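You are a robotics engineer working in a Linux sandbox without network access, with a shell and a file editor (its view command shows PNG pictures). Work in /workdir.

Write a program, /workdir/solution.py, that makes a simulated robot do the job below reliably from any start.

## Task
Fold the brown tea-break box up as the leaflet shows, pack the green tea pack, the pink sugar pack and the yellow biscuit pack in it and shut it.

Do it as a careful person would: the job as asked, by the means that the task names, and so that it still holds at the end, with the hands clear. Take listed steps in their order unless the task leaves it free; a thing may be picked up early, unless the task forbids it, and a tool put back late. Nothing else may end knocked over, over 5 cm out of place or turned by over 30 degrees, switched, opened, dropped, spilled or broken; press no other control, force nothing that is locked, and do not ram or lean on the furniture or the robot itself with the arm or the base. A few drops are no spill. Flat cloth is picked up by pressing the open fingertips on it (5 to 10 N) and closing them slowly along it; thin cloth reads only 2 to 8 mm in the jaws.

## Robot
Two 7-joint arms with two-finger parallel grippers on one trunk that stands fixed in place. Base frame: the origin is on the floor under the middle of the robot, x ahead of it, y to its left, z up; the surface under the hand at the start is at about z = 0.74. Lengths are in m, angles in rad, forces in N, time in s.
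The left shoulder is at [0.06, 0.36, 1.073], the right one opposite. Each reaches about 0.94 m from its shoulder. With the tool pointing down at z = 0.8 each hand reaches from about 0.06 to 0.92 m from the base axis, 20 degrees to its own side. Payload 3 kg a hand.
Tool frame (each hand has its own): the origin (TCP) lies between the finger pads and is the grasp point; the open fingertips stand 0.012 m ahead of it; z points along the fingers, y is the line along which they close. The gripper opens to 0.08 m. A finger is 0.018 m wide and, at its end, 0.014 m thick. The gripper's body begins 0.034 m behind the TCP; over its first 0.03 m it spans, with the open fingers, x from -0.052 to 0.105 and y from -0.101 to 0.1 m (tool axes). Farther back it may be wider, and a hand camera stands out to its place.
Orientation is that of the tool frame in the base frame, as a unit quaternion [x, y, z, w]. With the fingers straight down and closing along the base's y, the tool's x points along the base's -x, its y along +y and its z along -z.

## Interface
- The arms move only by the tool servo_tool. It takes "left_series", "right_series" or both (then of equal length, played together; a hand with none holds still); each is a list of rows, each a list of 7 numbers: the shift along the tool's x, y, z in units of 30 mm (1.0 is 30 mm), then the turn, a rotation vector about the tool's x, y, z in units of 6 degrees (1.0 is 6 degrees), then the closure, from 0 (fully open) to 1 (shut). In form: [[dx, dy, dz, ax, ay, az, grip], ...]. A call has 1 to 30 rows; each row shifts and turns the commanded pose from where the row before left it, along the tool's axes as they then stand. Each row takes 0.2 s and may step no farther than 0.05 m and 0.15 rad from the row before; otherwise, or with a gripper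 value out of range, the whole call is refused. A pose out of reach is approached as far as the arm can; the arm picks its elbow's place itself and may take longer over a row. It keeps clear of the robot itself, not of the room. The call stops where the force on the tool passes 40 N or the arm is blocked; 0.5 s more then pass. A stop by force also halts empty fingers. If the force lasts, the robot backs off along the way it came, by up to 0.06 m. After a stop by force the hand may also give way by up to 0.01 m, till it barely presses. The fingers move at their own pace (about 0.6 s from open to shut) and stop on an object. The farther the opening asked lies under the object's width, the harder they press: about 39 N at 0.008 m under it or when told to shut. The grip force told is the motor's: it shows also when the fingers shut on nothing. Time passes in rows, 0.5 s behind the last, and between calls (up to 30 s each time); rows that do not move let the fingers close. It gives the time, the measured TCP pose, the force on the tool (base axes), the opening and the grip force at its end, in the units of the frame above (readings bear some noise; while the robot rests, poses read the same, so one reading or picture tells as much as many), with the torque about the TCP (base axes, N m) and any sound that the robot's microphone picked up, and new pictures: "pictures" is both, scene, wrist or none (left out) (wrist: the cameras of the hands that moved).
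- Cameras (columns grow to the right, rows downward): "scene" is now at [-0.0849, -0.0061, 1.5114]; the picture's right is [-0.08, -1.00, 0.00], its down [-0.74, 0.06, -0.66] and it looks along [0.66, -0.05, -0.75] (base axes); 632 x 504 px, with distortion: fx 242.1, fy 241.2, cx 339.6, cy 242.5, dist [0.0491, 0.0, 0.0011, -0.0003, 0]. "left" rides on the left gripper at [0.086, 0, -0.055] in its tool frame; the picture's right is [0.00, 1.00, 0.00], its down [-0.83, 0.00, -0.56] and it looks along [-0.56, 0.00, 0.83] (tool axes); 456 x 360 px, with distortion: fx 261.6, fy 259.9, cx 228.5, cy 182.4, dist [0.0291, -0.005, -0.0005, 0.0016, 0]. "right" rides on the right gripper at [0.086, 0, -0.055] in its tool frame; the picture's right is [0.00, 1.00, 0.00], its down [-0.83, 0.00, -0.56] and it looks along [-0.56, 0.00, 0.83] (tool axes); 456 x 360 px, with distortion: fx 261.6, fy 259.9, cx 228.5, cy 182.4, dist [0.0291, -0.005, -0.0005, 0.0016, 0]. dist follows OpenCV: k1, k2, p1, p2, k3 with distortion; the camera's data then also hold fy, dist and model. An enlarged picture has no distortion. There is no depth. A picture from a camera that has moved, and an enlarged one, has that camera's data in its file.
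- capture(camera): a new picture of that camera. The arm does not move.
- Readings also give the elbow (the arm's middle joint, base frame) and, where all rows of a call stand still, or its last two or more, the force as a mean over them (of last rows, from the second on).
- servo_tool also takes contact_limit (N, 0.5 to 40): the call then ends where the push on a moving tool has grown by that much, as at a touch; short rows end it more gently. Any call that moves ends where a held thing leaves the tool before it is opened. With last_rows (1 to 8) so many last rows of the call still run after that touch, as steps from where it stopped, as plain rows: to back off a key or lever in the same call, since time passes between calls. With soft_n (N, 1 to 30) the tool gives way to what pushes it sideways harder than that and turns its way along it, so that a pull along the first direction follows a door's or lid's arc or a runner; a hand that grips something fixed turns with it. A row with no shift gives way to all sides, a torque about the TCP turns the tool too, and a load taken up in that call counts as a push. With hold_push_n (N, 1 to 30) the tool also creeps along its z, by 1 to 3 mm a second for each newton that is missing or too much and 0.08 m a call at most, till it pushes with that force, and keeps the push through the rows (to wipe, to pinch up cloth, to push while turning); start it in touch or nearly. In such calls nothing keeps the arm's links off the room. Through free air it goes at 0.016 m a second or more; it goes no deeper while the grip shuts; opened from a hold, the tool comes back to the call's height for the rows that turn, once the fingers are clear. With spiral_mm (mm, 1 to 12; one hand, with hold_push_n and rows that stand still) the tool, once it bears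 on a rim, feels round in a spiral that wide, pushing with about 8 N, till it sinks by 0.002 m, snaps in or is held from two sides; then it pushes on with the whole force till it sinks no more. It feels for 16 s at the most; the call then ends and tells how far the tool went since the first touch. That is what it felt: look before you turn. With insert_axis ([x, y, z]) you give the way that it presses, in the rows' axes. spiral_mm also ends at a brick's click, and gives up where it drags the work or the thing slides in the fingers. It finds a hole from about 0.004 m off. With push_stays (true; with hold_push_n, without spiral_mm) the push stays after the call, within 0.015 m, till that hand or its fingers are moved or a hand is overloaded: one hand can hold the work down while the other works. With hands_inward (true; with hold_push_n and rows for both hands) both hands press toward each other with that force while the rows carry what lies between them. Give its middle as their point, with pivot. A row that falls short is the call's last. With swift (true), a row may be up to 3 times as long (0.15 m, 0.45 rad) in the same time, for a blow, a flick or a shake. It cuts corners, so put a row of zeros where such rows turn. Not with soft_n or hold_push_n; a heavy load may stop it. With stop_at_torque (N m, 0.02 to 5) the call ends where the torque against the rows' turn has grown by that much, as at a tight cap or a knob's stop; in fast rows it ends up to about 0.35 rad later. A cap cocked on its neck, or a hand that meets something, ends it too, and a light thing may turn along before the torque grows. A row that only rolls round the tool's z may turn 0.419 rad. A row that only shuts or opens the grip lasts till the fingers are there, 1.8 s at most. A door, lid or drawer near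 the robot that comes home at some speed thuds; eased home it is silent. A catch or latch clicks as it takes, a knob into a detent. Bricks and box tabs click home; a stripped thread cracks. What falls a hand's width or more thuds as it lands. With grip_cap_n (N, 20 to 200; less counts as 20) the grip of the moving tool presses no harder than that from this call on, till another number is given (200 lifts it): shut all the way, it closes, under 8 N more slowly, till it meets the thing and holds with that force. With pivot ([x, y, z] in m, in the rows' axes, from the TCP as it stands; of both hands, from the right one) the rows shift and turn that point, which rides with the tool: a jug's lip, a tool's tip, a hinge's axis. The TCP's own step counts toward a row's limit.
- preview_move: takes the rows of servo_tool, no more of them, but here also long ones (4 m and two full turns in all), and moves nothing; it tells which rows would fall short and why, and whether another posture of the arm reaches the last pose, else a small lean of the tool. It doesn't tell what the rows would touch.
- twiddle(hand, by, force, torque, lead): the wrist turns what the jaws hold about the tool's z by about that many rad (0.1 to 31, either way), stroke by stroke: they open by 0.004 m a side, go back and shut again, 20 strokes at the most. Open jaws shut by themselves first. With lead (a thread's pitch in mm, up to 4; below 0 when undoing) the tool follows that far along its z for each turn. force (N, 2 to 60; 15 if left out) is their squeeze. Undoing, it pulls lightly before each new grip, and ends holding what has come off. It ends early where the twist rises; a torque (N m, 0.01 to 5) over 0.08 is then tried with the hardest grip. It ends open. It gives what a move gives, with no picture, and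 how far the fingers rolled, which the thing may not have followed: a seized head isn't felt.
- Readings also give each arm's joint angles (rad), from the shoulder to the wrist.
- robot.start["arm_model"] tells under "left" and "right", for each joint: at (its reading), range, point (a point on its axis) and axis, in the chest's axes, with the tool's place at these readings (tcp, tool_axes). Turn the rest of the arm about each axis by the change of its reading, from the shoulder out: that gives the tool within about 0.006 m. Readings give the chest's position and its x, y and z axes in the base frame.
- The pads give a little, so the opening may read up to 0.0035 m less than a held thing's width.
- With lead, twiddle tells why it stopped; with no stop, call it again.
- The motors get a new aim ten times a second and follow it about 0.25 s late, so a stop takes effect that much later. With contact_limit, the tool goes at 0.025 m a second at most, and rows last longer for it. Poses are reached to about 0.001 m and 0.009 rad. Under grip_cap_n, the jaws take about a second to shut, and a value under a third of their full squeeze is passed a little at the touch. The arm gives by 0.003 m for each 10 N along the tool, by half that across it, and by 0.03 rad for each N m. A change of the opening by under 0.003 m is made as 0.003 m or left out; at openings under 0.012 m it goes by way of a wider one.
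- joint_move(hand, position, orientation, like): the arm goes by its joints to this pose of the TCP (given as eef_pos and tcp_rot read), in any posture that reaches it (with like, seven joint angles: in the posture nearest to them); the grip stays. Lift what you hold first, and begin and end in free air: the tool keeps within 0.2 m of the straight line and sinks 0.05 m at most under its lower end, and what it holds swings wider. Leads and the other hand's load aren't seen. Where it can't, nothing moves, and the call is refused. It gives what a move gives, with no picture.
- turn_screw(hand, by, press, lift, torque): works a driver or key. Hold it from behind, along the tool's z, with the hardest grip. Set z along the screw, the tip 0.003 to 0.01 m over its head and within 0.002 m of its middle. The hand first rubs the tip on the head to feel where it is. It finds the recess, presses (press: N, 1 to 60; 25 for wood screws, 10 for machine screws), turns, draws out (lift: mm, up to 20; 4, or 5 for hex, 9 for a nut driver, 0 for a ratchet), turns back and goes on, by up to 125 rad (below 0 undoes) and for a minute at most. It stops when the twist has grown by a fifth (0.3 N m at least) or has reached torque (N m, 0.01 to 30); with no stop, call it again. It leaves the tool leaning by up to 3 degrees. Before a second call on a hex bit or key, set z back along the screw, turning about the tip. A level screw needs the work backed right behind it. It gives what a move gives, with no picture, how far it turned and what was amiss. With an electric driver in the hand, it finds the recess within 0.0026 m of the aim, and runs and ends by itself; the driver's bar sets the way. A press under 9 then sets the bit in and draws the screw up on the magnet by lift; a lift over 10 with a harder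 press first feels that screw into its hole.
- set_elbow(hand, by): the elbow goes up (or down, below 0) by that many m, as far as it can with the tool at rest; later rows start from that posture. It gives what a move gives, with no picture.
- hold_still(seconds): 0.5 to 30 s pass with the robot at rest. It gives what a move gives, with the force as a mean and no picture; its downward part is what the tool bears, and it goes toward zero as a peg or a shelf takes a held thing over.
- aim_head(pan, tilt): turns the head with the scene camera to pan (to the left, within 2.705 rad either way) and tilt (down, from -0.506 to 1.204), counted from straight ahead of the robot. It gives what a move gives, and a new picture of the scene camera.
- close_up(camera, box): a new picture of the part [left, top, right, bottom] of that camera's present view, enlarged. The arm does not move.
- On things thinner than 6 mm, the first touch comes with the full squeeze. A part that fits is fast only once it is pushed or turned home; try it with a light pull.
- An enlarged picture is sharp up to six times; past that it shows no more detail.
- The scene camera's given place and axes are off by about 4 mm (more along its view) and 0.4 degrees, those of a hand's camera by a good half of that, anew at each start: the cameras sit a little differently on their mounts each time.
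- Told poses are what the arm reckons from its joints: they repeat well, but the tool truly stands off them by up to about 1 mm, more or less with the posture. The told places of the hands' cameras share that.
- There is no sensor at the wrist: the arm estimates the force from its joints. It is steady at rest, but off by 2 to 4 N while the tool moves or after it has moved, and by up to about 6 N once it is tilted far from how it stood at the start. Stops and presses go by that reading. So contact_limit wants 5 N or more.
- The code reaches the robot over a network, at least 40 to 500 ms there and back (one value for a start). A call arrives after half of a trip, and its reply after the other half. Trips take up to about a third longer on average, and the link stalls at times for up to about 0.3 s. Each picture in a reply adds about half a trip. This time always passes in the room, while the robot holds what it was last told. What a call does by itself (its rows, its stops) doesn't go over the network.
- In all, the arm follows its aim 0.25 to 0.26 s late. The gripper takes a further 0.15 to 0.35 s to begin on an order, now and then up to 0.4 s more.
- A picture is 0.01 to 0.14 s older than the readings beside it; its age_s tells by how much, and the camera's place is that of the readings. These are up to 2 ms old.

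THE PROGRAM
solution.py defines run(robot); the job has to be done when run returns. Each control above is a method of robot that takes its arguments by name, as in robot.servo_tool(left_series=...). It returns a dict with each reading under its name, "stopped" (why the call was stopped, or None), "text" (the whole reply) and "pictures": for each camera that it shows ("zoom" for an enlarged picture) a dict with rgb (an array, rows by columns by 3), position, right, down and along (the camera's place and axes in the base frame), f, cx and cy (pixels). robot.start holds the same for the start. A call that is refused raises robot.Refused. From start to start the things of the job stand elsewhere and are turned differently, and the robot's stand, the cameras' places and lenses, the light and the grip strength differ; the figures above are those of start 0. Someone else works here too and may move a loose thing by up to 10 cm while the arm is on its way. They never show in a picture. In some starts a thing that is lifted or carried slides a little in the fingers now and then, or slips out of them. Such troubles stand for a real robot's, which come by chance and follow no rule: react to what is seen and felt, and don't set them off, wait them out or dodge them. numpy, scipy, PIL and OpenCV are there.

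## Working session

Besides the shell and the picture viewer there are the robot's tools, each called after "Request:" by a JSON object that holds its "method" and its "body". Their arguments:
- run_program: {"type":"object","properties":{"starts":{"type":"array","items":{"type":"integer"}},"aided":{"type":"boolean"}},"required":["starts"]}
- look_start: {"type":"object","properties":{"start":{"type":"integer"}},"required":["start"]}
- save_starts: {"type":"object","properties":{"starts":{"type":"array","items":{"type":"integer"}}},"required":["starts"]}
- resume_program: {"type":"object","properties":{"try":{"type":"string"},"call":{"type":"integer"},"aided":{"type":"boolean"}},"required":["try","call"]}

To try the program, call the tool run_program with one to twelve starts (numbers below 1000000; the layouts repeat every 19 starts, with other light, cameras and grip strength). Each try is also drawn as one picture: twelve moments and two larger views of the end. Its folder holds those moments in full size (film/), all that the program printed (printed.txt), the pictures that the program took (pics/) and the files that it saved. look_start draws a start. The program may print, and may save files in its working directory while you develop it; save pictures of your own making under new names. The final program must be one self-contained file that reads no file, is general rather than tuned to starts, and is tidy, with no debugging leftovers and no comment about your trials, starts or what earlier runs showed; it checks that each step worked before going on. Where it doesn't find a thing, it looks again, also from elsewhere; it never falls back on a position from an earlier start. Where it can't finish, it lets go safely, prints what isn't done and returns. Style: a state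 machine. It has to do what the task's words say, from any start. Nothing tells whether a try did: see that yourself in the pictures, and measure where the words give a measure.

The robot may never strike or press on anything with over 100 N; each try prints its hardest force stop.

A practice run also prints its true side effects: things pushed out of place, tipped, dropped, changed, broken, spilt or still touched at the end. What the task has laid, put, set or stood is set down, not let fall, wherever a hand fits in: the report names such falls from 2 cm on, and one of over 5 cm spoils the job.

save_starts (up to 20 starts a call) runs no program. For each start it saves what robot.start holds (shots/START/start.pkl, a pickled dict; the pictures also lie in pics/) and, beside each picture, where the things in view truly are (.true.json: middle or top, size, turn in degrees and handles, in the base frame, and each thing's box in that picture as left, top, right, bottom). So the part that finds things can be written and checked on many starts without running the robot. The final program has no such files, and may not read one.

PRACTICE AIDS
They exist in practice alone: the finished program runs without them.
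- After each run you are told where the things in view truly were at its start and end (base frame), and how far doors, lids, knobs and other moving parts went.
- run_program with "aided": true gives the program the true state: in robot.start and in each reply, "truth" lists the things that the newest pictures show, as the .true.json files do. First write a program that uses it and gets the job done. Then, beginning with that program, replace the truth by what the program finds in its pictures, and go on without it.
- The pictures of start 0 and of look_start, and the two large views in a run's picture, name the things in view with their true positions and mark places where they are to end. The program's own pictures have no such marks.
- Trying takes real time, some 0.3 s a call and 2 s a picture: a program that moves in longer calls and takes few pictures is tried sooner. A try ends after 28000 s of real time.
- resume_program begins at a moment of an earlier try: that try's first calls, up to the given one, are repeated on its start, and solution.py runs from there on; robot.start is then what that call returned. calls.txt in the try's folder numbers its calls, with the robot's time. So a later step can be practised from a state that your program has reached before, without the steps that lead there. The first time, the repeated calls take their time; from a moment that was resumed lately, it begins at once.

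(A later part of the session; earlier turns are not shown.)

```bash
cd /workdir && sed -n 320,425p parts/e_job.py
```

```text
            self.arms.move({side: [Pose(middle + (ahead, -side * 180, 170), turn(EZ, side * roll) @ DOWN, OPEN)]
                            for side in HAND})
            views += map(self.eyes.from_hand, HAND)
        self.park()
        table = self.eyes.whole_table()
        for free in (dict(z=10), {}):
            for mount in self.eyes.mounts.values():
                mount[:] = 0
            fit = fit_box(views + [table], shape, dict(x=20, y=20, yaw=3, **free), MOUNT_SPREAD,
                          reaches=(20, 14, 8, 4, 2.5, 2.5))
            if abs(fit.shape["z"] - TABLE_HEIGHT) > 7:
                break
        found, sought = sum(fit.support.values())
        if found < 0.88 * sought:
            raise Moved("the views of the blank do not agree")
        self.shape = fit.shape
        self.packs = {name: find_pack(table, name, self.table) or self.locate(name) for name in PACKS}
        things = panel_outlines(self.shape) + [pack_corners(*pack) for pack in self.packs.items()]
        self.surround = surroundings(table, self.table, things)
        behind = self.surround.taken[:, abs(Room.YS) < 140].any(axis=1) & (Room.XS > middle[0] + 100)
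        self.far_limit = Room.XS[behind].min(initial=Room.XS[-1])
        return State.CLEAR_TABLE

    def clear_table(self):
        """Move aside the packs that lie where the blank or the fingers will pass."""
        places = drag_places(self.box, self.flat_place(), self.far_limit - 15, self.shape)
        places += [self.work_place(y, room) for y in (-50, 50) for room in (215, 312)]
        outlines = []
        for index, place in enumerate(places):
            upright = {"back": 90} if index >= len(places) - 4 else {}
            outlines += panel_outlines(dict(self.shape, x=place.origin[0], y=place.origin[1], yaw=place.yaw, **upright))
        outlines.append(self.work_place().world([(x, y, 0) for x in (-270, 270) for y in (-60, 0)]))
        passage = Room(outlines)
        for name, place in self.packs.items():
            if passage.clearance(pack_points(name, place)) > 8:
                continue
            others = Room([pack_corners(*pack) for pack in self.packs.items() if pack[0] != name])
            if spot := parking_spot(name, place, passage, others, self.surround):
                side = self.pick(name, 6)
                self.carry(pack_grip(side, spot, CARRY_Z, 0), speed=150)
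                self.set_down()
                self.packs[name] = spot
                self.arms.go(side, self.arms.aim[side].raised(100))
                self.park(side)
        return State.FRONT_WALL

    def front_wall(self):
        """Raise the base by the front edge, grip the front wall and bring it down upright."""
        self.look(unsure=LYING)
        if self.shape["front"] > 45:
            return State.PLACE_BLANK
        arms, box = self.arms, self.box
        ways = (way for way in lifting_options(box)[:8] if arms.can_follow(lifting_stages(box, *way)))
        grip, pin = next(ways, (None, None))
        if not grip:
            raise Trouble("the arms cannot both reach the blank")
        side = grip.side
        arms.arrive({hand: [pose] for hand, pose in lifting_stages(box, grip, pin)[0].items()})
        box = self.confirm_box(HAND)
        edge = partial(at_front_edge, box, grip)
        self.pin(-side, lambda z: on_back_wall(box, pin, z), CARD, box.way(0, -pin.lean / 8, -28))
        angle, bite, lean, depth = self.catch_edge(side, edge)
        arms.go(side, *(edge(a, bite, b, depth) for a, b in np.linspace((angle, lean), (30, 22), 5)), speed=50)
        arms.go(side, edge(34, bite, 22, (depth + 25) / 2), edge(39, bite, 22, 25), speed=30)
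        arms.go(side, *(edge(39, bite, 22, 25, gap=gap) for gap in range(72, -1, -8)),
                edge(39, bite + 3, 22, 25, gap=0).lasting(3))
        if arms.gap(side) < 1.2:
            raise Trouble("the front wall is not between the fingers")
        self.grip, self.held_at = grip._replace(reach=50), box
        arms.wait(4)
        self.unpin(-side)
        self.park(-side)
        arms.go(side, *(on_front_wall(box, self.grip, angle, base=base)
                        for base, angle in ((30, 72), (23, 80), (15, 88), (4, 90))), speed=80)
        self.shape.update(front=90, base=0, back=12)
        self.seat()
        arms.go(side, *map(self.holding, (100, 110, 120)), speed=80, spin=23)
        arms.wait(7)
        arms.go(side, *map(self.holding, (105, 90, 75)), speed=100)
        self.shape["front"] = 75
        self.release_front()
        self.park()
        self.shape.update(front=66, base=12, back=0)
        self.look(unsure=LYING)
        if self.shape["front"] < 45:
            raise Trouble("the front wall does not stay up")
        return State.PLACE_BLANK

    def place_blank(self):
        """Slide the blank square in front of the robot, with new grips where one will not do."""
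        self.look(unsure=LYING)
        box, goal = self.box, self.flat_place()
        if abs(wrap(box.yaw - goal.yaw)) < 5 and np.linalg.norm(box.origin - goal.origin) < 30:
            return State.BACK_WALL
        places = drag_places(box, goal, self.far_limit - 15, self.shape)
        for grip, count in dragging_options(places):
            stages = [on_front_wall(box, grip, 90).raised(75)]
            stages += [on_front_wall(place, grip, 90) for place in [box] + places[:count][::-3][::-1]]
            if self.arms.can_follow([{grip.side: pose} for pose in stages]):
                self.take_front(grip)
                self.drag(places[1:count])
                self.release_front()
                self.park()
                return State.PLACE_BLANK
        raise Trouble("no hand can turn the blank")
```

```bash
cd /workdir && cat parts/c_arms.py parts/d_poses.py
```

```text
# ------------------------------------------------------------------------------------ moving

DOWN = tool_axes(-EZ, -EX)
ROW_TIME, MOST_ROWS = 0.2, 30
SHOULDER = {side: vec(60, -side * 360) for side in HAND}


def swing_and_roll(side, rot):
    """Tool axes as a lean from upright (a rotation vector) and the camera's turn outward."""
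    axis = np.cross(-EZ, rot[:, 2])
    swing = axis / (np.linalg.norm(axis) + 1e-12) * heading(-rot[2, 2], np.linalg.norm(axis))
    camera = Rotation.from_rotvec(-swing, degrees=True).apply(rot[:, 0])
    return np.append(swing, wrap(heading(-camera[0], -side * camera[1]), middle=60))


def upright(side, pose):
    return pose._replace(rot=turn(EZ, side * swing_and_roll(side, pose.rot)[3]) @ DOWN, rows=1)


def between(side, start, goal, share):
    """A pose part of the way to a goal; the wrist rolls the way that stays within its range."""
    a, b = swing_and_roll(side, start.rot), swing_and_roll(side, goal.rot)
    *swing, roll = a + (b - a) * share
    rot = Rotation.from_rotvec(swing, degrees=True).as_matrix() @ turn(EZ, side * roll) @ DOWN
    return Pose(start.pos + (goal.pos - start.pos) * share, rot, goal.gap)


def fill_in(side, start, waypoints, speed, spin):
    """One pose for each row of a move along the waypoints."""
    poses = []
    for goal in waypoints:
        rots = [between(side, start, goal, share).rot for share in np.linspace(0, 1, 5)]
        angle = 4 * np.degrees(max(np.linalg.norm(turn_between(a, b)) for a, b in zip(rots, rots[1:])))
        seconds = max(np.linalg.norm(goal.pos - start.pos) / speed, angle / spin)
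        count = max(goal.rows, int(np.ceil(seconds / ROW_TIME - 1e-6)))
        poses += [between(side, start, goal, (i + 1) / count) for i in range(count)]
        start = goal
    return poses


def rows_along(start, poses):
    rows = []
    for pose in poses:
        shift = start.rot.T @ (pose.pos - start.pos) / 30
        rotation = np.degrees(turn_between(start.rot, pose.rot)) / 6
        rows.append([*map(float, shift), *map(float, rotation), float(np.clip(1 - pose.gap / 80, 0, 1))])
        start = pose
    return rows


class Stopped(Trouble):
    """A move ended early."""


class Arms:
    """Both arms, with the poses they were last told to hold."""

    def __init__(self, robot):
        self.robot, self.reading, self.sounds = robot, robot.start, []
        self.aim = {side: self.pose(side) for side in HAND}

    def call(self, control, **arguments):
        reply = getattr(self.robot, control)(**arguments)
        if "left_eef_pos" in reply:
            self.reading = reply
        if reply.get("heard"):
            self.sounds.append(str(reply["heard"]))
        return reply

    def heard(self, sound):
        return any(sound in heard for heard in self.sounds)

    def read(self, side, name):
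        return np.array(self.reading[f"{HAND[side]}_{name}"], float)

    def gap(self, side):
        return float(self.read(side, "finger_gap")) * 1000

    def force(self, side):
        return self.read(side, "wrist_force")

    def pose(self, side):
        rot = Rotation.from_quat(self.read(side, "tcp_rot")).as_matrix()
        return Pose(self.read(side, "eef_pos") * 1000, rot, self.gap(side))

    def lag(self, side):
        """How far the hand is from its aim: a distance and an angle."""
        pose, aim = self.pose(side), self.aim[side]
        return (np.linalg.norm(pose.pos - aim.pos),
                np.degrees(np.linalg.norm(turn_between(pose.rot, aim.rot))))

    def balls(self, side):
        """Spheres (middle and radius) that cover an arm."""
        pose, roll = self.pose(side), self.read(side, "joint angles")[6]
        wrist, cuff, palm, left, right, camera = pose.pos + vec(
            (88 * np.cos(roll), -side * 88 * np.sin(roll), -207), (0, 0, -207), (0, 0, -100),
            (0, -75, -65), (0, 75, -65), (90, 0, -62)) @ pose.rot.T
        elbow = self.read(side, "elbow") * 1000
        chains = [(vec(*SHOULDER[side], 1073), elbow, 90), (elbow, wrist, 90), (wrist, cuff, 65), (cuff, palm, 55),
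                  (left, right, 40), (palm, camera, 25)]
        chains += [(pose.pos + pose.rot[:, 1] * finger * (pose.gap / 2 + 7), end, 18)
                   for finger, end in ((-1, left), (1, right))]
        return np.vstack([np.linspace((*a, radius), (*b, radius), 5) for a, b, radius in chains])

    def in_posture(self, side, joints):
        return np.abs(self.read(side, "joint angles") - joints).max() < 0.1

    def take_posture(self, side, pose, joints):
        """Go by the joints, through free air, to a pose, in the posture nearest to the given one."""
        stopped = self.call("joint_move", hand=HAND[side], position=list(pose.pos / 1000), like=list(joints),
                            orientation=list(Rotation.from_matrix(pose.rot).as_quat()))["stopped"]
        self.aim[side] = pose._replace(gap=self.aim[side].gap)
        if stopped:
            self.take_pose_as_aim(side)
            raise Stopped(stopped)

    def take_pose_as_aim(self, side):
        self.aim[side] = self.pose(side)._replace(gap=self.aim[side].gap)

    def wait(self, seconds):
        self.call("hold_still", seconds=seconds)

    def queues(self, paths, speed, spin):
        queues = {side: fill_in(side, self.aim[side], path, speed, spin) for side, path in paths.items()}
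        length = max(map(len, queues.values()), default=0)
        return {side: queue + queue[-1:] * (length - len(queue)) for side, queue in queues.items()}

    def series(self, queues):
        return {f"{HAND[side]}_series": rows_along(self.aim[side], queue) for side, queue in queues.items()}

    def move(self, paths, speed=220, spin=40, loose=False, **options):
        """Lead one hand or both along their waypoints (mm/s, degrees/s).

        loose: what lies between the fingers is meant to slide out of them.
        """
        queues = self.queues(paths, speed, spin)
        while left := max(map(len, queues.values()), default=0):
            count = -(-left // -(-left // MOST_ROWS))
            batch = {side: queue[:count] for side, queue in queues.items()}
            stopped = self.call("servo_tool", **self.series(batch), **options)["stopped"]
            self.aim.update({side: poses[-1] for side, poses in batch.items()})
            distance, angle = np.max([self.lag(side) for side in batch], axis=0)
            if stopped or distance > 14 or angle > 7:
                for side, poses in batch.items():
                    self.take_pose_as_aim(side)
                    count = 1 + np.argmin([np.linalg.norm(pose.pos - self.aim[side].pos) for pose in poses])
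                if not (loose and "left the tool" in (stopped or "")):
                    raise Stopped(stopped or f"an arm fell short by {distance:.0f} mm, {angle:.0f} degrees")
            queues = {side: queue[count:] for side, queue in queues.items()}

    def go(self, side, *waypoints, **options):
        self.move({side: waypoints}, **options)

    def arrive(self, paths, **options):
        """A move that ends in free air, made good where an arm did not follow exactly."""
        self.move(paths, **options)
        for side, path in paths.items():
            if np.any(self.lag(side) > vec(2.0, 1.2)):
                self.wait(0.5)
            if np.any(self.lag(side) > vec(2.0, 1.2)):
                self.take_pose_as_aim(side)
                self.go(side, path[-1], speed=50)

    def feel(self, side, pose, force):
        """Go slowly toward a pose; tell whether something was touched on the way."""
        try:
            self.go(side, pose, speed=25, contact_limit=force)
        except Stopped:
            return True
        return False

    def can_follow(self, stages):
        """Whether the arms reach a list of {side: pose} in turn and keep clear of each other."""
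        rows, poses = {side: [] for side in stages[0]}, dict(self.aim)
        for stage in stages:
            halves = 2 if any(abs(swing_and_roll(side, pose.rot) - swing_and_roll(side, poses[side].rot))[3] > 120
                              for side, pose in stage.items()) else 1
            for side in rows:
                goal = stage.get(side, poses[side])
                rows[side] += [between(side, poses[side], goal, (i + 1) / halves) for i in range(halves)]
                poses[side] = goal
        return "fall short" not in self.call("preview_move", **self.series(rows))["text"]


class Eyes:
    """The three cameras, with what is known of how they sit on their mounts."""

    def __init__(self, arms):
        self.arms = arms
        self.mounts = {camera: np.zeros(6) for camera in ("scene", *HAND.values())}
        self.wide = self.view("scene", arms.reading["pictures"]["scene"])

    def view(self, camera, picture):
        balls = np.vstack([self.arms.balls(side) for side in HAND if HAND[side] != camera])
        return View(camera, picture, self.mounts, balls)

    def close_up(self, points):
        """An enlarged view, by the scene camera, of the part of the room that holds the points."""
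        pixels = self.wide.project(np.array(points))[0]
        size = vec(self.wide.width, self.wide.height) - 1
        half = size * min((np.ptp(pixels, axis=0) / size).max(), 1) / 2
        middle = np.clip((pixels.min(axis=0) + pixels.max(axis=0)) / 2, half, size - half)
        box = [int(v) for v in (*(middle - half), *(middle + half))]
        return self.view("scene", self.arms.call("close_up", camera="scene", box=box)["pictures"]["zoom"])

    def around(self, centre, radius):
        return self.close_up([centre + radius * vec(cos(a), sin(a), 0) for a in range(0, 360, 45)])

    def whole_table(self):
        return self.close_up([(x, y, TABLE_HEIGHT) for x in (230, 950) for y in (-600, 480)])

    def from_hand(self, side):
        camera = HAND[side]
        return self.view(camera, self.arms.call("capture", camera=camera)["pictures"][camera])


# ------------------------------------------------------------------------------------ poses at the box

OPEN = 80.0
# Reaching out from these postures, the left elbow swings clear of the right arm, which keeps off the wall.
PARKED_JOINTS = {-1: (-0.45, -0.36, 0.36, 2.69, 0.18, 0.8, -0.23), 1: (-0.2, -0.34, 0.11, 2.69, 0.05, 0.79, -0.14)}
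BASE_DEPTH, FRONT_REACH = 118.0, 180.4  # from the back crease to the front crease and to the front edge

# A grip on the front wall: the hand, the place along X, the camera's side, the lean toward it.
Grip = namedtuple("Grip", "side x camera lean reach", defaults=(46.5,))
# Two fingertips on the back wall: the place along X, the camera's side along Y, the lean toward Y.
Pin = namedtuple("Pin", "x camera lean")


def parked(side, z):
    return Pose(vec(450, -side * 400, z + 240), DOWN, OPEN)


def aside(box, side, y=-59):
    """Beside the box, with the camera outward."""
    return box.pose((side * 215, y, 115), leaning(side * EX, 15), side * EX, OPEN)


def abreast(box, side):
    """Beside the box, with the camera toward the front."""
    return box.pose((side * 230, -40, 115), -EZ, -EY, OPEN)


def peering(box, side):
    """Beside the box, with the camera looking low across its top."""
    return box.pose((side * 215, -20, 135), leaning(side * EX, 35), side * EX, OPEN)


def on_back_wall(box, pin, z):
    return box.pose((pin.x, 97, z), leaning(EY, pin.lean), pin.camera * EY, OPEN, (9 * pin.camera, 0, 12))


def on_flap(box, side, z):
    return box.pose((side * 205, 0, z), leaning(side * EX, 15), side * EX, OPEN, (9, 0, 12))


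def on_rim(box, side, z, x=56, y=-60):
    return box.pose((side * x, y, z), leaning(-EY, 10), -EY, 60)


def at_front_edge(box, grip, angle, bite, lean, depth=0, corner=0, rock=0, gap=OPEN):
    """The front pad against the blank's front edge, with the base raised about the back crease.

    corner: the side of the pad that leads, +1 at the camera.  rock: the lean away from the camera.
    """
    reach, camera = FRONT_REACH - bite, grip.camera * EX
    tilt = turn(EZ, 4 * corner * grip.camera) @ turn(EY, -rock * grip.camera)
    return box.pose(vec(grip.x, 59 - reach * cos(angle), reach * sin(angle)) + 9 * corner * camera,
                    tilt @ leaning(-EY, lean), tilt @ camera, gap, (9 * corner, grip.camera * gap / 2, 12 - depth))


# The pad catches the card's end with one corner and lifts it by friction.  It rocks about that corner
# till the other is well under the card, and takes the edge on its face there.
# For each step: the base's angle, the hand's lean, the pad's depth, its leading corner and its rock.
EDGE_WALK = [(0, 2.6, 0, 1, 0), (0, 2.6, 0, 1, 0), (2, 2.6, 0, 1, 0), (7.5, 2.6, 0, 1, 0), (7.5, 2.6, 0, 1, 13),
             (7.5, 2.6, 0.8, 0.8, 26), (7.5, 2.6, 4.4, 0, 26), (7.5, 2.6, 8, -1, 26), (7.5, 2.6, 7, -1, 0),
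             (13, 9, 7, 0, 0)]


def on_front_wall(box, grip, angle, gap=0, base=0, hand=None):
    """The jaws round the front wall at an angle; base: how far the base is raised."""
    fold, tilt = turn(-EX, angle - 90), turn(-EX, (hand or angle) - 90)
    crease = vec(grip.x, 59 - BASE_DEPTH * cos(base), CARD / 2 + BASE_DEPTH * sin(base))
    camera = grip.camera * EX
    return box.pose(crease + fold @ EZ * grip.reach, tilt @ leaning(camera, grip.lean), tilt @ camera,
                    gap, (0, 0, 0))


def behind_lid(box, side, angle, bite, under=0):
    """The shut fingers against the far edge of a wing, with the lid raised about the back crease."""
    normal, edge = unit([side * 0.34, 0.94, 0]), unit([side * 0.94, -0.34, 0])
    x, reach = np.interp(angle, [40, 70], [106, 120]), np.interp(angle, [40, 50, 90], [164, 162.5, 145])
    point = vec(side * x, 59 + reach * cos(angle) + 1.5 * sin(angle), max(1 + reach * sin(angle) - under, 2))
    return box.pose(point - bite * normal, leaning(edge, 22), edge, 0, (9, side * 14, 12))


def on_back(box, side, angle, reach, x=80):
    """The shut fingers on the outside of the back wall or lid, folded far over the base.

    The hand tilts with the lid, which keeps the gripper's body above the tuck flap.
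    """
    point = (side * x, 59 + reach * cos(angle) + 1.5 * sin(angle), 1.5 + reach * sin(angle) - 1.5 * cos(angle))
    return box.pose(point, turn(EX, angle - 163) @ leaning(side * EX, 16), side * EX, 0, (9, side * 14, 12))


def behind_ear(box, side, y, z=30, x=128):
    return box.pose((side * x, y, z), leaning(side * EX, 30), side * EX, 0, (0, side * 14, 12))


def inner_finger(box, side, point, gap, across, lean=0, swing=0):
    """The jaws across the side wall; the point lies on the inner fingertip, across from its pad."""
    front = turn(EZ, side * swing) @ -EY
    return box.pose(point, leaning(front, lean), front, gap, (0, side * (gap / 2 + across), 12))


# For each ear: its angle, the fingertip's distance from the ear's crease and from the wall's crease,
# and the hand's lean and swing.  The ears are bent far past square, since they spring back.
EAR_STROKES = {
    "front ear": [(-34, 46, 90, 10, 0), (-34, 46, 34, 10, 0), (-15, 42, 34, 10, 0), (15, 38, 34, 8, 0),
                  (45, 38, 34, 5, 0), (75, 38, 34, 0, 0), (100, 38, 34, 0, 0), (120, 38, 34, 0, 0),
                  (131, 40, 34, 0, 0)],
    "back ear": [(-10, 84, 56, 33, 36), (-10, 78, 38, 33, 36), (-8, 60, 38, 33, 36), (4, 52, 38, 33, 26),
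                 (22, 48, 37, 33, 12), (45, 44, 36, 34, 0), (70, 41, 36, 35, 0), (100, 40, 36, 36, 4),
                 (126, 40, 36, 36, 8), (139, 46, 36, 36, 10)]}


def ear_stroke(box, side, ear, wall):
    end = 1 if ear == "back ear" else -1
    up, inward = vec(0, end * cos(wall), sin(wall)), vec(0, -end * sin(wall), cos(wall))
    return [inner_finger(box, side, vec(side * (100 + out * cos(angle)), end * 59, CARD / 2)
                         + up * height + inward * out * sin(angle), OPEN, 7, lean, swing)
            for angle, out, height, lean, swing in EAR_STROKES[ear]]


def at_wing(box, side, x, y, gap, z=136):
    """The hand from the side, closing along Y; the point is the inner corner of the front pad."""
    return box.pose((side * x, y, z), leaning(side * EX, 52), side * EX, gap, (-9, side * gap / 2, 12))


def on_lid(angle, reach, out=CARD / 2):
    """Y and Z of a point on the outside of the lid, which stands an angle above shut."""
    return vec(59 - reach * cos(angle) + out * sin(angle), 64.5 + reach * sin(angle) + out * cos(angle))


def on_tuck(lid, slant, reach, out=CARD / 2):
    """Y and Z of a point on the outside of the tuck flap, which slants forward from upright."""
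    return on_lid(lid, 114.5, 0) + reach * vec(-sin(slant), cos(slant)) + out * vec(cos(slant), sin(slant))


def over_lid(box, side, point, tilt, gap, x, lean=0, spot=(0, 0)):
    """The hand above the lid, closing along Y, with its wrist tilted toward the front.

    spot: what is put at the point, as the front (-1) or back (1) pad and a place along the tool's z.
    """
    return box.pose((side * x, *point), turn(EX, tilt) @ leaning(side * EX, lean), side * EX, gap,
                    (0, -side * spot[0] * gap / 2, spot[1]))


def astride(box, side, front, back):
    """The two fingertips at two points (Y and Z)."""
    span = back - vec(*front)
    return over_lid(box, side, back, heading(*span), min(OPEN, np.linalg.norm(span)), 35, spot=(1, 12))


def pinching_lid(box, side, lid):
    """One fingertip on the lid and one on the tuck flap, which is bent under it."""
    return astride(box, side, on_tuck(lid, 204 - lid, 42), on_lid(lid, 55))


def pack_grip(side, place, z, gap):
    """The jaws across a pack, with the fingertips z above the table."""
    roll = wrap(side * (place.yaw - 180), middle=30, period=180)
    rot = turn(EZ, side * roll) @ DOWN
    return Pose(place.world((0, 0, z)) + rot @ vec(8, 0, -12), rot, gap)


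def drag_places(start, goal, farthest=np.inf, shape=None):
    """Places that lead the box from one to another, turning about the blank's middle.

    A flat shape is drawn back wherever it would reach past x = farthest.
    """
    swing, middle = wrap(goal.yaw - start.yaw), vec(0, 50, 0)
    a, b = start.world(middle), goal.world(middle)
    places = []
    for share in np.linspace(0, 1, 2 + int(max(abs(swing) / 10, np.linalg.norm(b - a) / 40))):
        yaw = start.yaw + swing * share
        x, y, z = a + (b - a) * share - turn(EZ, yaw) @ middle
        if shape and share:
            outlines = panel_outlines(dict(shape, x=x, y=y, yaw=yaw))
            x -= max(np.concatenate(outlines)[:, 0].max() - farthest, 0)
        places.append(Place(x, y, yaw, z))
    return places


def lifting_options(box):
    """Ways to pin the blank with one hand and lift its front edge with the other, likeliest first."""
    options = []
    for side, x, camera, (pin_camera, lean) in product(HAND, (-45, 45), (-1, 1), ((-1, 32), (1, 16), (1, 4))):
        grip, pin = Grip(side, x, camera, 0), Pin(-20 * np.sign(x), pin_camera, lean)
        lifter, holder = at_front_edge(box, grip, 20, 0, 20).backed(200), on_back_wall(box, pin, 0).backed(200)
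        rolls = vec(swing_and_roll(side, lifter.rot)[3], swing_and_roll(-side, holder.rot)[3])
        apart = side * (holder.pos[1] - lifter.pos[1])
        cramped = sum(max(390 - np.linalg.norm(pose.pos[:2] - SHOULDER[hand]), 0)
                      for hand, pose in ((side, lifter), (-side, holder)))
        if np.all(abs(rolls - 60) < 135):
            options.append((apart + 3 * lean - 2 * cramped - 0.4 * abs(rolls - 60).sum(), grip, pin))
    return [option[1:] for option in sorted(options, reverse=True)]


def lifting_stages(box, grip, pin):
    """The poses that decide whether the arms can raise the front wall this way."""
    side, holding = grip.side, on_back_wall(box, pin, 0)
    return [{side: at_front_edge(box, grip, 0, -6, 3).raised(70), -side: holding.raised(70)},
            {side: at_front_edge(box, grip, 0, -6, 3), -side: holding},
            {side: at_front_edge(box, grip, 7.5, 2, 2.6, rock=26)},
            {side: at_front_edge(box, grip, 12, 2, 8)},
            {side: at_front_edge(box, grip, 28, 2, 22, 7)},
            {side: at_front_edge(box, grip, 39, 3, 22, 25)},
            {side: at_front_edge(box, grip, 39, 6, 22, 25, gap=0)},
            {-side: holding.raised(70)},
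            {-side: parked(-side, box.origin[2])},
            {side: on_front_wall(box, grip, 72, base=30)},
            {side: on_front_wall(box, grip, 88, base=15)},
            {side: on_front_wall(box, grip, 90)},
            {side: on_front_wall(box, grip, 123)},
            {side: on_front_wall(box, grip, 73)}]


def dragging_options(places):
    """Grips for sliding the box along places, each with the number of places that it reaches."""
    options = []
    for side, camera in product(HAND, (-1, 1)):
        grip = Grip(side, side * 45, camera, 0)
        pose = on_front_wall(places[0], grip, 90)
        rolls = swing_and_roll(side, pose.rot)[3] + side * (vec(*(p.yaw for p in places)) - places[0].yaw)
        count = np.argmax(np.append(abs(rolls - 60) > 128, True))
        for part_way in {count, count // 2} - {0, 1}:
            options.append(((part_way, -side * pose.pos[1] - abs(rolls[0] - 60)), grip, part_way))
    return [option[1:] for option in sorted(options, reverse=True)]


def pack_points(name, place, fingers=0):
    """Points that cover a pack on the table and, if wanted, a strip for the fingers at each side."""
    length, width, _ = PACKS[name]
    points = [(x, y, 0) for x in np.linspace(-length, length, 9) / 2 for y in np.linspace(-width, width, 5) / 2]
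    return place.world(points + [(x, y * (width / 2 + fingers), 0) for x in (-20, 0, 20) for y in (-1, 1)])


def parking_spot(name, place, passage, others, surround):
    """The nearest place on the same side of the table where a pack is out of the way, or None."""
    side, spots = 1 if place.origin[1] < 0 else -1, []
    for x, y, yaw in product(range(360, 800, 10), range(190, 460, 10), (0, 90, place.yaw)):
        spot = Place(x, -side * y, yaw, place.origin[2])
        spots.append((np.linalg.norm(spot.origin - place.origin) + abs(wrap(yaw - place.yaw, 0, 180)) / 2, spot))
    for _, spot in sorted(spots, key=lambda entry: entry[0]):
        points = pack_points(name, spot)
        if (passage.clearance(points) > 16 and others.clearance(pack_points(name, spot, 32)) > 30
                and surround.clearance(np.vstack([points, np.linspace(place.origin, spot.origin, 30)])) > 12):
            return spot
    return None
```

```bash
cd /workdir && cat parts/a_base.py parts/b_sight.py | cut -c1-200
```

```text
"""Fold a roll-end mailer box, pack three packs in it and shut it.

Lengths are in mm and angles in degrees; they are converted where the robot is called.
The box's own frame has its origin under the middle of the base, X to the right, Y toward the
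lid and Z up.  A "side" is -1 for left and +1 for right, both for the box and for the hands.
"""
from collections import Counter, namedtuple
from contextlib import suppress
from enum import Enum
from functools import partial
from itertools import product

import cv2
import numpy as np
from scipy.optimize import least_squares
from scipy.spatial.transform import Rotation

HAND = {-1: "left", 1: "right"}
TABLE_HEIGHT = 740.0


class Trouble(Exception):
    """A step did not work."""


# ------------------------------------------------------------------------------------ geometry

def vec(*values):
    return np.array(values, float)


EX, EY, EZ = np.eye(3)


def sin(degrees):
    return np.sin(np.radians(degrees))


def cos(degrees):
    return np.cos(np.radians(degrees))


def heading(x, y):
    return np.degrees(np.arctan2(y, x))


def wrap(degrees, middle=0.0, period=360.0):
    return (degrees - middle + period / 2) % period + middle - period / 2


def unit(v):
    return np.asarray(v, float) / np.linalg.norm(v)


def turn(axis, degrees):
    x, y, z = axis
    k = np.array([[0, -z, y], [z, 0, -x], [-y, x, 0]])
    return np.eye(3) + sin(degrees) * k + (1 - cos(degrees)) * k @ k


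def turn_between(a, b):
    """The rotation vector (rad), in the axes of a, that leads from a to b."""
    return Rotation.from_matrix(a.T @ b).as_rotvec()


def tool_axes(fingers, camera):
    """The tool's axes with the fingers along one direction and the camera toward another."""
    z = unit(fingers)
    x = unit(camera - z * (camera @ z))
    return np.column_stack([x, np.cross(z, x), z])


def leaning(toward, degrees):
    """The fingers' direction when the wrist leans toward a level direction."""
    return -toward * sin(degrees) - EZ * cos(degrees)


class Pose(namedtuple("Pose", "pos rot gap rows", defaults=(1,))):
    """A waypoint: the TCP, the tool's axes, the jaws' opening and the least number of rows."""

    def moved(self, shift):
        return self._replace(pos=self.pos + shift)

    def raised(self, height):
        return self.moved(EZ * height)

    def backed(self, distance):
        return self.moved(-self.rot[:, 2] * distance)

    def opened(self, gap, rows=4):
        return self._replace(gap=gap, rows=rows)

    def lasting(self, rows):
        return self._replace(rows=rows)

    def pushing(self, force):
        """The waypoint sunk into the work so that the arm's give presses with this force."""
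        return self.moved(self.rot @ (vec(0.16, 0.16, 0.3) * (self.rot.T @ force)))


class Place:
    """A frame that lies on the table."""

    def __init__(self, x, y, yaw, z):
        self.origin, self.yaw, self.axes = vec(x, y, z), yaw, turn(EZ, yaw)

    def world(self, points):
        return np.asarray(points, float) @ self.axes.T + self.origin

    def local(self, points):
        return (np.asarray(points, float) - self.origin) @ self.axes

    def way(self, x, y, z=0.0):
        return self.axes @ vec(x, y, z)

    def pose(self, point, fingers, camera, gap, spot=(0, 0, 12)):
        """The waypoint that puts a spot of the tool (by default between its tips) at a point."""
        rot = self.axes @ tool_axes(fingers, camera)
        return Pose(self.world(point) - rot @ vec(*spot), rot, gap)


# ------------------------------------------------------------------------------------ the things

CARD = 3.0
Panel = namedtuple("Panel", "parent hinge axis outline")
PACKS = {"pink": vec(105, 45, 17), "yellow": vec(90, 50, 18), "green": vec(100, 56, 18)}


def part(side, name):
    return f"{HAND[side]} {name}"


def blank_panels():
    """The blank as it lies flat: each panel with the hinge that joins it to its parent.

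    Base and back wall have none: either may rise from the table about the crease between them.
    """
    def across(half):
        return half + [(-x, y) for x, y in reversed(half)]

    def along(half):
        return half + [(x, -y) for x, y in reversed(half)]

    panels = {
        "base": Panel(None, (0, 59), -EX, across([(103.3, -59), (103.3, 59)])),
        "front": Panel("base", (0, -59), -EX, across([(100.5, -121.4), (100.5, -59)])),
        "back": Panel(None, (0, 59), EX, across([(100.5, 59), (100.5, 122)])),
        "lid": Panel("back", (0, 122), EX, across([(92, 122), (92, 236.5)])),
        "tuck": Panel("lid", (0, 236.5), EX,
                      across([(87.5, 236.5), (87.5, 275), (82, 287.5), (70, 294)]))}
    ear = [(100, 61), (151, 61), (154.4, 65), (154.4, 103.5), (131, 117.6), (100, 119.2)]
    flaps = (
        ("outer", "base", 103.3, along([(103.3, 59.8), (166.3, 59.8)])),
        ("top", "outer", 166.3, along([(166.3, 55.8), (173.1, 55.8)])),
        ("inner", "top", 173.1, along([(173.1, 55.8), (233.8, 52.8), (233.8, 42), (236.3, 41),
                                       (236.3, 20), (233.8, 19)])),
        ("back ear", "back", 100, ear),
        ("front ear", "front", 100, [(x, -y) for x, y in ear]),
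        ("wing", "lid", 92, [(92, 124.5), (103.5, 127.5), (115.5, 135), (131, 151), (146, 172.7),
                             (146, 210.5), (92, 229.5)]))
    for side, (name, parent, hinge, outline) in product(HAND, flaps):
        panels[part(side, name)] = Panel(parent if parent in panels else part(side, parent),
                                         (side * hinge, 0), -side * EY,
                                         [(side * x, y) for x, y in outline])
    return panels


PANELS = blank_panels()
FLAT = dict.fromkeys(PANELS, 0.0)


def panel_frames(shape):
    """Where each panel is, for a dict with the box's x, y, z, yaw and its creases' angles."""
    frames, table = {}, (turn(EZ, shape["yaw"]), vec(shape["x"], shape["y"], shape["z"]))
    for name, panel in PANELS.items():
        rot, shift = frames.get(panel.parent, table)
        fold, hinge = turn(panel.axis, shape[name]), vec(*panel.hinge, CARD / 2)
        frames[name] = (rot @ fold, shift + rot @ (hinge - fold @ hinge))
    return frames


def panel_outlines(shape):
    return [np.column_stack([PANELS[name].outline, np.zeros(len(PANELS[name].outline))]) @ rot.T + shift
            for name, (rot, shift) in panel_frames(shape).items()]


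def place_of(shape):
    return Place(shape["x"], shape["y"], shape["yaw"], shape["z"])


def rim_points(name, step=4.0):
    """Points along a panel's outline, the outward normal at each, and whether the card is cut there."""
    corners = np.array(PANELS[name].outline, float)
    points, normals = [], []
    for a, b in zip(corners, np.roll(corners, -1, axis=0)):
        count = max(1, int(np.linalg.norm(b - a) / step))
        normal = unit([b[1] - a[1], a[0] - b[0], 0])
        normal *= np.sign(normal[:2] @ (a - corners.mean(axis=0)))
        points += [(*(a + (b - a) * (i + 0.5) / count), 0) for i in range(count)]
        normals += [normal] * count
    creases = [panel for key, panel in PANELS.items() if name in (key, panel.parent)]
    cut = np.all([abs((vec(*points) - (*p.hinge, 0)) @ np.cross(EZ, p.axis)) > 0.5 for p in creases], axis=0)
    return np.array(points), np.array(normals), cut


def behind_card(frames, eye, points):
    """Whether a panel is in the line of sight to each of the points."""
    hidden = np.zeros(len(points), bool)
    for name, (rot, shift) in frames.items():
        start, ends = (eye - shift) @ rot - EZ * CARD / 2, (points - shift) @ rot - EZ * CARD / 2
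        through = (start[2] * ends[:, 2] < 0) & (abs(ends[:, 2]) > CARD)
        spots = start + (ends[through] - start) * start[2] / (start[2] - ends[through, 2:])
        rim, normals, _ = RIMS[name]
        hidden[through] |= (spots @ normals.T - (rim * normals).sum(axis=1) < 1.5).all(axis=1)
    return hidden


RIMS = {name: rim_points(name) for name in PANELS}


# ------------------------------------------------------------------------------------ seeing

class View:
    """A picture, with its camera's told place corrected by the mounting error.

    balls: the middles and radii of spheres that cover the arms.
    """

    def __init__(self, camera, picture, mounts, balls):
        self.camera, self.picture, self.mounts, self.balls = camera, picture, mounts, balls
        self.told_axes = np.column_stack([picture[k] for k in ("right", "down", "along")])
        self.told_eye = vec(*picture["position"]) * 1000
        self.height, self.width = picture["rgb"].shape[:2]
        logs = np.log(cv2.GaussianBlur(picture["rgb"].astype(np.float32), (0, 0), 0.7) + 6)
        red = logs[..., 0] - logs[..., 2]
        tint = logs[..., 1] - logs[..., 2] - 0.55 * red  # near 0 for card and for white in any light
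        self.light, self.brown = logs.mean(axis=2), np.minimum(red, 0.9)
        slope = np.hypot(*np.gradient(np.log(cv2.GaussianBlur(picture["rgb"][..., 0].astype(np.float32), (0, 0), 0.7) + 6)))
        self.rough = 1.5 * cv2.GaussianBlur(slope, (0, 0), 1.5)
        self.colours = {"pink": (tint < -0.15) & (red < 0.9), "yellow": (tint > 0.16) & (red > 0.35),
                        "green": (tint > 0.19) & (red < 0.35)}

    def eye(self):
        return self.told_eye + self.told_axes @ self.mounts[self.camera][:3]

    def project(self, points):
        """Pixels and depths of points of the room."""
        tilt = Rotation.from_rotvec(self.mounts[self.camera][3:], degrees=True).as_matrix()
        seen = (points - self.eye()) @ (self.told_axes @ tilt)
        depth = np.maximum(seen[..., 2], 1.0)
        x, y = np.clip(seen[..., 0] / depth, -2, 2), np.clip(seen[..., 1] / depth, -2, 2)
        pic = self.picture
        k1, k2, p1, p2, k3 = pic.get("dist", np.zeros(5))
        r2 = x * x + y * y
        scale = 1 + r2 * (k1 + r2 * (k2 + r2 * k3))
        x, y = (x * scale + 2 * p1 * x * y + p2 * (r2 + 2 * x * x),
                y * scale + 2 * p2 * x * y + p1 * (r2 + 2 * y * y))
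        return np.stack([pic["cx"] + pic["f"] * x, pic["cy"] + pic.get("fy", pic["f"]) * y], -1), depth

    def shows(self, pixels, border=3):
        """Whether pixels lie in the picture and, for a hand's camera, short of the fingers."""
        limit = vec(self.width, self.height * (1 if self.camera == "scene" else 0.69))
        return ((pixels >= border) & (pixels < limit - 1 - border)).all(-1)

    def hides(self, points):
        """Whether an arm is in the line of sight to each of the points."""
        rays, middles = points - self.eye(), self.balls[:, :3] - self.eye()
        shares = np.clip(rays @ middles.T / (rays * rays).sum(axis=1, keepdims=True), 0, 1)
        return (np.linalg.norm(shares[..., None] * rays[:, None] - middles, axis=2) < self.balls[:, 3]).any(axis=1)

    def read(self, layer, pixels):
        """A layer's values at a table of pixels; nan outside the picture."""
        pixels = pixels.astype(np.float32)
        return cv2.remap(layer.astype(np.float32), pixels[..., 0], pixels[..., 1],
                         cv2.INTER_LINEAR, borderValue=np.nan)

    def from_above(self, layer, xs, ys, z):
        """A layer as a map of a level plane, with x down the rows and y along them."""
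        grid = np.stack([*np.meshgrid(xs, ys, indexing="ij"), np.full((len(xs), len(ys)), z)], -1)
        return self.read(layer, self.project(grid)[0])


class Outline:
    """The edges that the box, in a given shape, shows in a view.

    Outer edges stand out against the room; the others are cut edges in front of more card.
    """

    def __init__(self, view, shape):
        self.view = view
        frames, covered = panel_frames(shape), np.zeros((view.height, view.width), np.uint8)
        found = []
        for index, (name, (points, normals, cut)) in enumerate(RIMS.items()):
            rot, shift = frames[name]
            to_eye = (view.eye() - shift) @ rot - points
            upper = (to_eye[:, 2] > CARD / 2) != ((to_eye * normals).sum(axis=1) > 0)
            rim = points + np.outer(upper, EZ * CARD)
            pixels, depth = view.project(rim @ rot.T + shift)
            run = view.project((rim + np.cross(EZ, normals)) @ rot.T + shift)[0] - pixels
            out = run[:, ::-1] * (1, -1) / (np.linalg.norm(run, axis=1, keepdims=True) + 1e-9)
            out *= np.sign(((pixels - pixels.mean(axis=0)) * out).sum(axis=1, keepdims=True))
            cv2.fillConvexPoly(covered, cv2.convexHull(np.int32(pixels * 8)), 1, shift=3)
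            found.append((np.full(len(rim), index), rim, pixels, out, depth / view.picture["f"], cut))
        self.panel, self.rim, pixels, out, grain, cut = map(np.concatenate, zip(*found))
        beside = pixels[:, None] + out[:, None] * vec(1.8, 4.0)[:, None]
        outer = view.read(covered, beside).sum(axis=1) < 0.3
        self.rim[~outer, 2] = CARD / 2
        points = self.points(frames)
        inner = cut & (points[:, 2] > shape["z"] + 25) & ~behind_card(frames, view.eye(), points)
        keep = view.shows(pixels) & ~view.hides(points) & (outer | inner)
        self.panel, self.rim, self.pixels = self.panel[keep], self.rim[keep], view.project(points)[0][keep]
        self.out, self.grain, self.outer = out[keep], grain[keep], outer[keep]

    def points(self, frames):
        rots, shifts = map(np.array, zip(*(frames[name] for name in RIMS)))
        return np.einsum("nij,nj->ni", rots[self.panel], self.rim) + shifts[self.panel]

    def match(self, reach):
        """Look, up to reach to either side of each point, for a step from brown or for a cut edge."""
        self.seen, self.offset = np.zeros(len(self.rim), bool), np.zeros(len(self.rim))
        if not len(self.rim):
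            return
        steps = np.arange(-1, 1.01, 1 / 24) * np.maximum(reach / self.grain, 2.5)[:, None]
        spots = self.pixels[:, None] + self.out[:, None] * steps[..., None]
        fall = sum(sign * self.view.read(self.view.brown, spots - self.out[:, None] * sign * far)
                   for sign, far in product((1, -1), (0.8, 1.8))) / 2
        fall = np.nan_to_num(np.where(self.outer[:, None], fall, self.view.read(self.view.rough, spots)))
        best = np.argmax(fall * (1 - 0.3 * np.linspace(-1, 1, fall.shape[1]) ** 2), axis=1)
        rows = np.arange(len(best))
        peak = fall[rows, best]
        near = np.abs(steps - steps[rows, best][:, None]) < 2.5
        weight = near * np.maximum(fall - 0.6 * peak[:, None], 0) + 1e-9
        self.offset = (weight * steps).sum(axis=1) / weight.sum(axis=1)
        self.seen = (peak > 0.09) & (best > 0) & (best < fall.shape[1] - 1)

    def explained(self, reach):
        """A score for the length of picture edge that the shape accounts for, less what it lacks."""
        self.match(reach)
        spots = (self.pixels + self.out * self.offset[:, None])[self.seen]
        marks, radius = np.zeros(self.view.light.shape, np.uint8), 3 / np.median(np.append(self.grain, 1))
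        for spot in np.int32(spots * 8):
            cv2.circle(marks, tuple(spot), int(radius * 8), 1, -1, shift=3)
        slack = np.abs(self.offset * self.grain)[self.seen].sum() / reach
        return marks.sum() / (2.7 * radius ** 2) - 0.5 * (~self.seen).sum() - 0.3 * slack

    def misses(self, frames):
        """How far (mm) the matched edges lie outside the model's; cut edges count half."""
        moved = ((self.view.project(self.points(frames))[0] - self.pixels) * self.out).sum(axis=1)
        return ((self.offset - moved) * self.grain * (0.5 + 0.5 * self.outer))[self.seen]


Fit = namedtuple("Fit", "shape doubt support")


def fit_box(views, shape, spread, mount_spread=None, reaches=(14, 8, 4, 2.5)):
    """Fit the entries of a shape named in spread, and any cameras' mounts, to the views.

    Gives the shape, the standard error of each entry and, for each panel, the length of its
    outline that was found where the model has it and the length that was looked for.
    """
    shape, mounts, mount_spread = dict(shape), views[0].mounts, mount_spread or {}
    slots = [(shape, key) for key in spread] + [(mounts[c], i) for c in mount_spread for i in range(6)]
    sigma = np.concatenate([list(spread.values()), *mount_spread.values()])
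    prior = vec(*(holder[key] for holder, key in slots))
    values, floor = prior.copy(), vec(*(0 if key in ("base", "back") else -np.inf for _, key in slots))

    def misses(trial):
        for (holder, key), value in zip(slots, trial):
            holder[key] = value
        frames = panel_frames(shape)
        return np.concatenate([outline.misses(frames) for outline in outlines])

    for reach in reaches:
        outlines = [Outline(view, shape) for view in views]
        for outline in outlines:
            outline.match(reach)
        miss = misses(values)
        slope = np.column_stack([(misses(values + 0.01 * e) - miss) / 0.01 for e in np.eye(len(slots))])
        step = np.zeros(len(slots))
        for scale in np.linspace(1.0, 0.3, 6) * reach:
            weight = np.maximum(1 - ((miss + slope @ step) / (scale + 0.8)) ** 2, 0) ** 2 / 1.5 ** 2
            normal = slope.T @ (slope * weight[:, None]) + np.diag(sigma ** -2.0)
            step = np.linalg.solve(normal, (prior - values) / sigma ** 2 - slope.T @ (weight * miss))
        values = np.maximum(values + step, floor)
        miss = misses(values)
    sought = np.concatenate([outline.panel for outline in outlines])
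    found = np.concatenate([outline.panel[outline.seen] for outline in outlines])[np.abs(miss) < 1.6]
    support = {name: 4 * vec((found == i).sum(), (sought == i).sum()) for i, name in enumerate(RIMS)}
    return Fit(shape, dict(zip(spread, np.sqrt(np.diag(np.linalg.inv(normal))))), support)


def search_box(view, shape, shift, swing, pivot=(0, 50, 0)):
    """The shape moved by up to shift, and turned by up to swing, to where the view shows it."""
    outline = Outline(view, shape)
    some = np.flatnonzero(outline.outer)[::3]
    if len(some) < 7:
        return shape
    points, outward = outline.points(panel_frames(shape))[some], outline.out[some] * 8 / outline.grain[some, None]
    centre, brown = place_of(shape).world(pivot), cv2.GaussianBlur(view.brown, (0, 0), 3)
    steps = np.arange(-shift, shift + 1, 10)
    shifts = vec(*((x, y, 0) for x, y in product(steps, steps)))
    best = (-np.inf, None, None)
    for angle in np.arange(-swing, swing + 1, 4):
        pixels = view.project((points - centre) @ turn(EZ, angle).T + centre + shifts[:, None])[0]
        out = outward @ turn(EZ, angle)[:2, :2]
        fall = view.read(brown, pixels - out) - view.read(brown, pixels + out)
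        score = np.clip(np.nan_to_num(fall), -0.3, 0.3).mean(axis=1)
        best = max(best, (score.max(), angle, tuple(shifts[score.argmax()])))
    _, angle, shift = best
    x, y, _ = turn(EZ, angle) @ (place_of(shape).origin - centre) + centre + shift
    return dict(shape, x=x, y=y, yaw=wrap(shape["yaw"] + angle))


def search_crease(views, shape, crease, angles):
    """The shape with one crease at that one of the angles which the views bear out best."""
    def score(angle):
        return sum(Outline(view, {**shape, crease: angle}).explained(5) for view in views)

    return {**shape, crease: max(angles, key=score)}


def brownest_spot(view, z):
    """The middle of the largest brown patch on the table."""
    xs, ys = np.arange(200, 950, 10), np.arange(-450, 451, 10)
    brown = np.nan_to_num(view.from_above(view.brown * ~view.colours["yellow"], xs, ys, z))
    brown = cv2.GaussianBlur(np.clip(brown - np.median(brown), 0, 0.3), (0, 0), 8)
    i, j = np.unravel_index(brown.argmax(), brown.shape)
    return xs[i], ys[j]


def pack_corners(name, place):
    """The eight corners of a pack; its place is under its middle, with X along its length."""
    return place.world(vec(*product((-0.5, 0.5), (-0.5, 0.5), (0, 1))) * PACKS[name])


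def find_pack(view, name, z, near=(600, 0), radius=620):
    """The place of a pack that lies flat at height z and is wholly in view, or None."""
    step, top, eye = 1.5, z + PACKS[name][2], view.eye()
    xs, ys = (np.arange(middle - radius, middle + radius, step) for middle in near[:2])
    mask = np.uint8(view.from_above(view.colours[name], xs, ys, top) > 0.5)
    mask = cv2.morphologyEx(cv2.morphologyEx(mask, cv2.MORPH_CLOSE, np.ones((5, 5))),
                            cv2.MORPH_OPEN, np.ones((2, 2)))
    ways = vec(*((cos(a), sin(a)) for a in range(0, 360, 12))).T

    def misses(values, extents):
        x, y, yaw, margin = values
        rays = pack_corners(name, Place(x, y, yaw, z)) - eye
        corners = eye + rays * (top - eye[2]) / rays[:, 2:]
        return np.append((corners[:, :2] @ ways).max(axis=0) + margin - extents, margin)

    fits = []
    for contour in cv2.findContours(mask, cv2.RETR_EXTERNAL, cv2.CHAIN_APPROX_SIMPLE)[0]:
        points = contour[:, 0, ::-1] * step + (xs[0], ys[0])
        if 0.6 < cv2.contourArea(cv2.convexHull(contour)) * step ** 2 / PACKS[name][:2].prod() < 2.2:
            fits += [least_squares(misses, (*points.mean(axis=0), yaw, 0), args=((points @ ways).max(axis=0),))
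                     for yaw in (0, 60, 120)]
    best = min(fits, key=lambda fit: fit.cost, default=None)
    if best is None:
        return None
    place = Place(*best.x[:3], z)
    tolerance = 1.5 + 0.7 * np.linalg.norm(place.origin - eye) / view.picture["f"]
    return place if max(np.sqrt(np.mean(best.fun ** 2)), abs(best.x[3]) / 1.5) < tolerance else None


def pack_in_hand(view, name, tool):
    """Where a gripped pack's middle is along the tool's x and z, and how it is pitched."""
    patches = cv2.morphologyEx(np.uint8(view.colours[name]), cv2.MORPH_OPEN, np.ones((3, 3)))
    contours = cv2.findContours(patches, cv2.RETR_EXTERNAL, cv2.CHAIN_APPROX_NONE)[0]
    pixels = max(contours, key=cv2.contourArea, default=np.zeros((1, 1, 2)))[:, 0]
    ways = vec(*((sin(a), -cos(a)) for a in (*range(-96, 97, 8), -100, 100))).T
    edges = vec(*product(np.linspace(-0.1, 0.5, 60), (-0.5, 0.5), (-0.5, 0.5))) * PACKS[name]

    def misses(values):
        x, z, pitch = values
        model = view.project(tool.pos + (edges @ turn(EY, pitch).T + (x, 0, z)) @ tool.rot.T)[0]
        sideways = pixels[:, 0].min() + pixels[:, 0].max() - model[:, 0].min() - model[:, 0].max()
        model = model[model[:, 1] <= max(view.height, model[:, 1].min())] + (sideways / 2, 0)
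        return (model @ ways).max(axis=0) - (pixels @ ways).max(axis=0)

    return least_squares(misses, (-8, 10, 1)).x


def pack_in_box(view, name, box):
    """The span along X and the back end of a pack that lies in the box, or None."""
    xs, ys = (np.arange(middle - 130, middle + 130.0) for middle in box.origin[:2])
    mask = np.uint8(view.from_above(view.colours[name], xs, ys, box.origin[2] + CARD + PACKS[name][2]) > 0.5)
    rows, columns = np.nonzero(cv2.morphologyEx(mask, cv2.MORPH_OPEN, np.ones((4, 4))))
    x, y, _ = box.local(np.column_stack([xs[rows], ys[columns], 0 * rows])).T
    inside = (abs(x) < 100) & (abs(y - 20) < 80)
    return (x[inside].min(), x[inside].max(), y[inside].max()) if inside.sum() > 400 else None


class Room:
    """A map of the table that tells how far each spot is from the nearest taken one."""
    CELL = 2.0
    XS, YS = np.arange(150, 1000, CELL), np.arange(-700, 700, CELL)

    def __init__(self, outlines=(), taken=None):
        self.taken = np.zeros((len(self.XS), len(self.YS)), np.uint8) if taken is None else np.uint8(taken)
        for points in outlines:
            cv2.fillConvexPoly(self.taken, cv2.convexHull(self.cells(points)[:, ::-1].copy()), 1)
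        self.distance = cv2.distanceTransform(1 - self.taken, cv2.DIST_L2, 3).clip(0, 1000) * self.CELL

    def cells(self, points):
        cells = (points[:, :2] - (self.XS[0], self.YS[0])) / self.CELL + 0.5
        return np.int32(np.clip(cells, 0, vec(*self.taken.shape) - 1))

    def clearance(self, points):
        return self.distance[tuple(self.cells(points).T)].min()


def surroundings(view, z, known):
    """The table's edges and what stands on it: all sharp detail apart from the known outlines."""
    eye = view.eye()
    covered = Room([eye + (points - eye) * (z - eye[2]) / (points - eye)[:, 2:] for points in known])
    light = view.from_above(view.light, Room.XS, Room.YS, z)
    detail = np.abs(cv2.GaussianBlur(light, (0, 0), 0.8) - cv2.GaussianBlur(light, (0, 0), 2.5))
    sharp = (detail > max(0.022, 7 * np.nanmedian(detail))) & (covered.distance > 22)
    _, patches, sizes, _ = cv2.connectedComponentsWithStats(cv2.dilate(np.uint8(sharp), np.ones((3, 3))))
    return Room(taken=sharp & (sizes[patches, cv2.CC_STAT_AREA] > 120))
```

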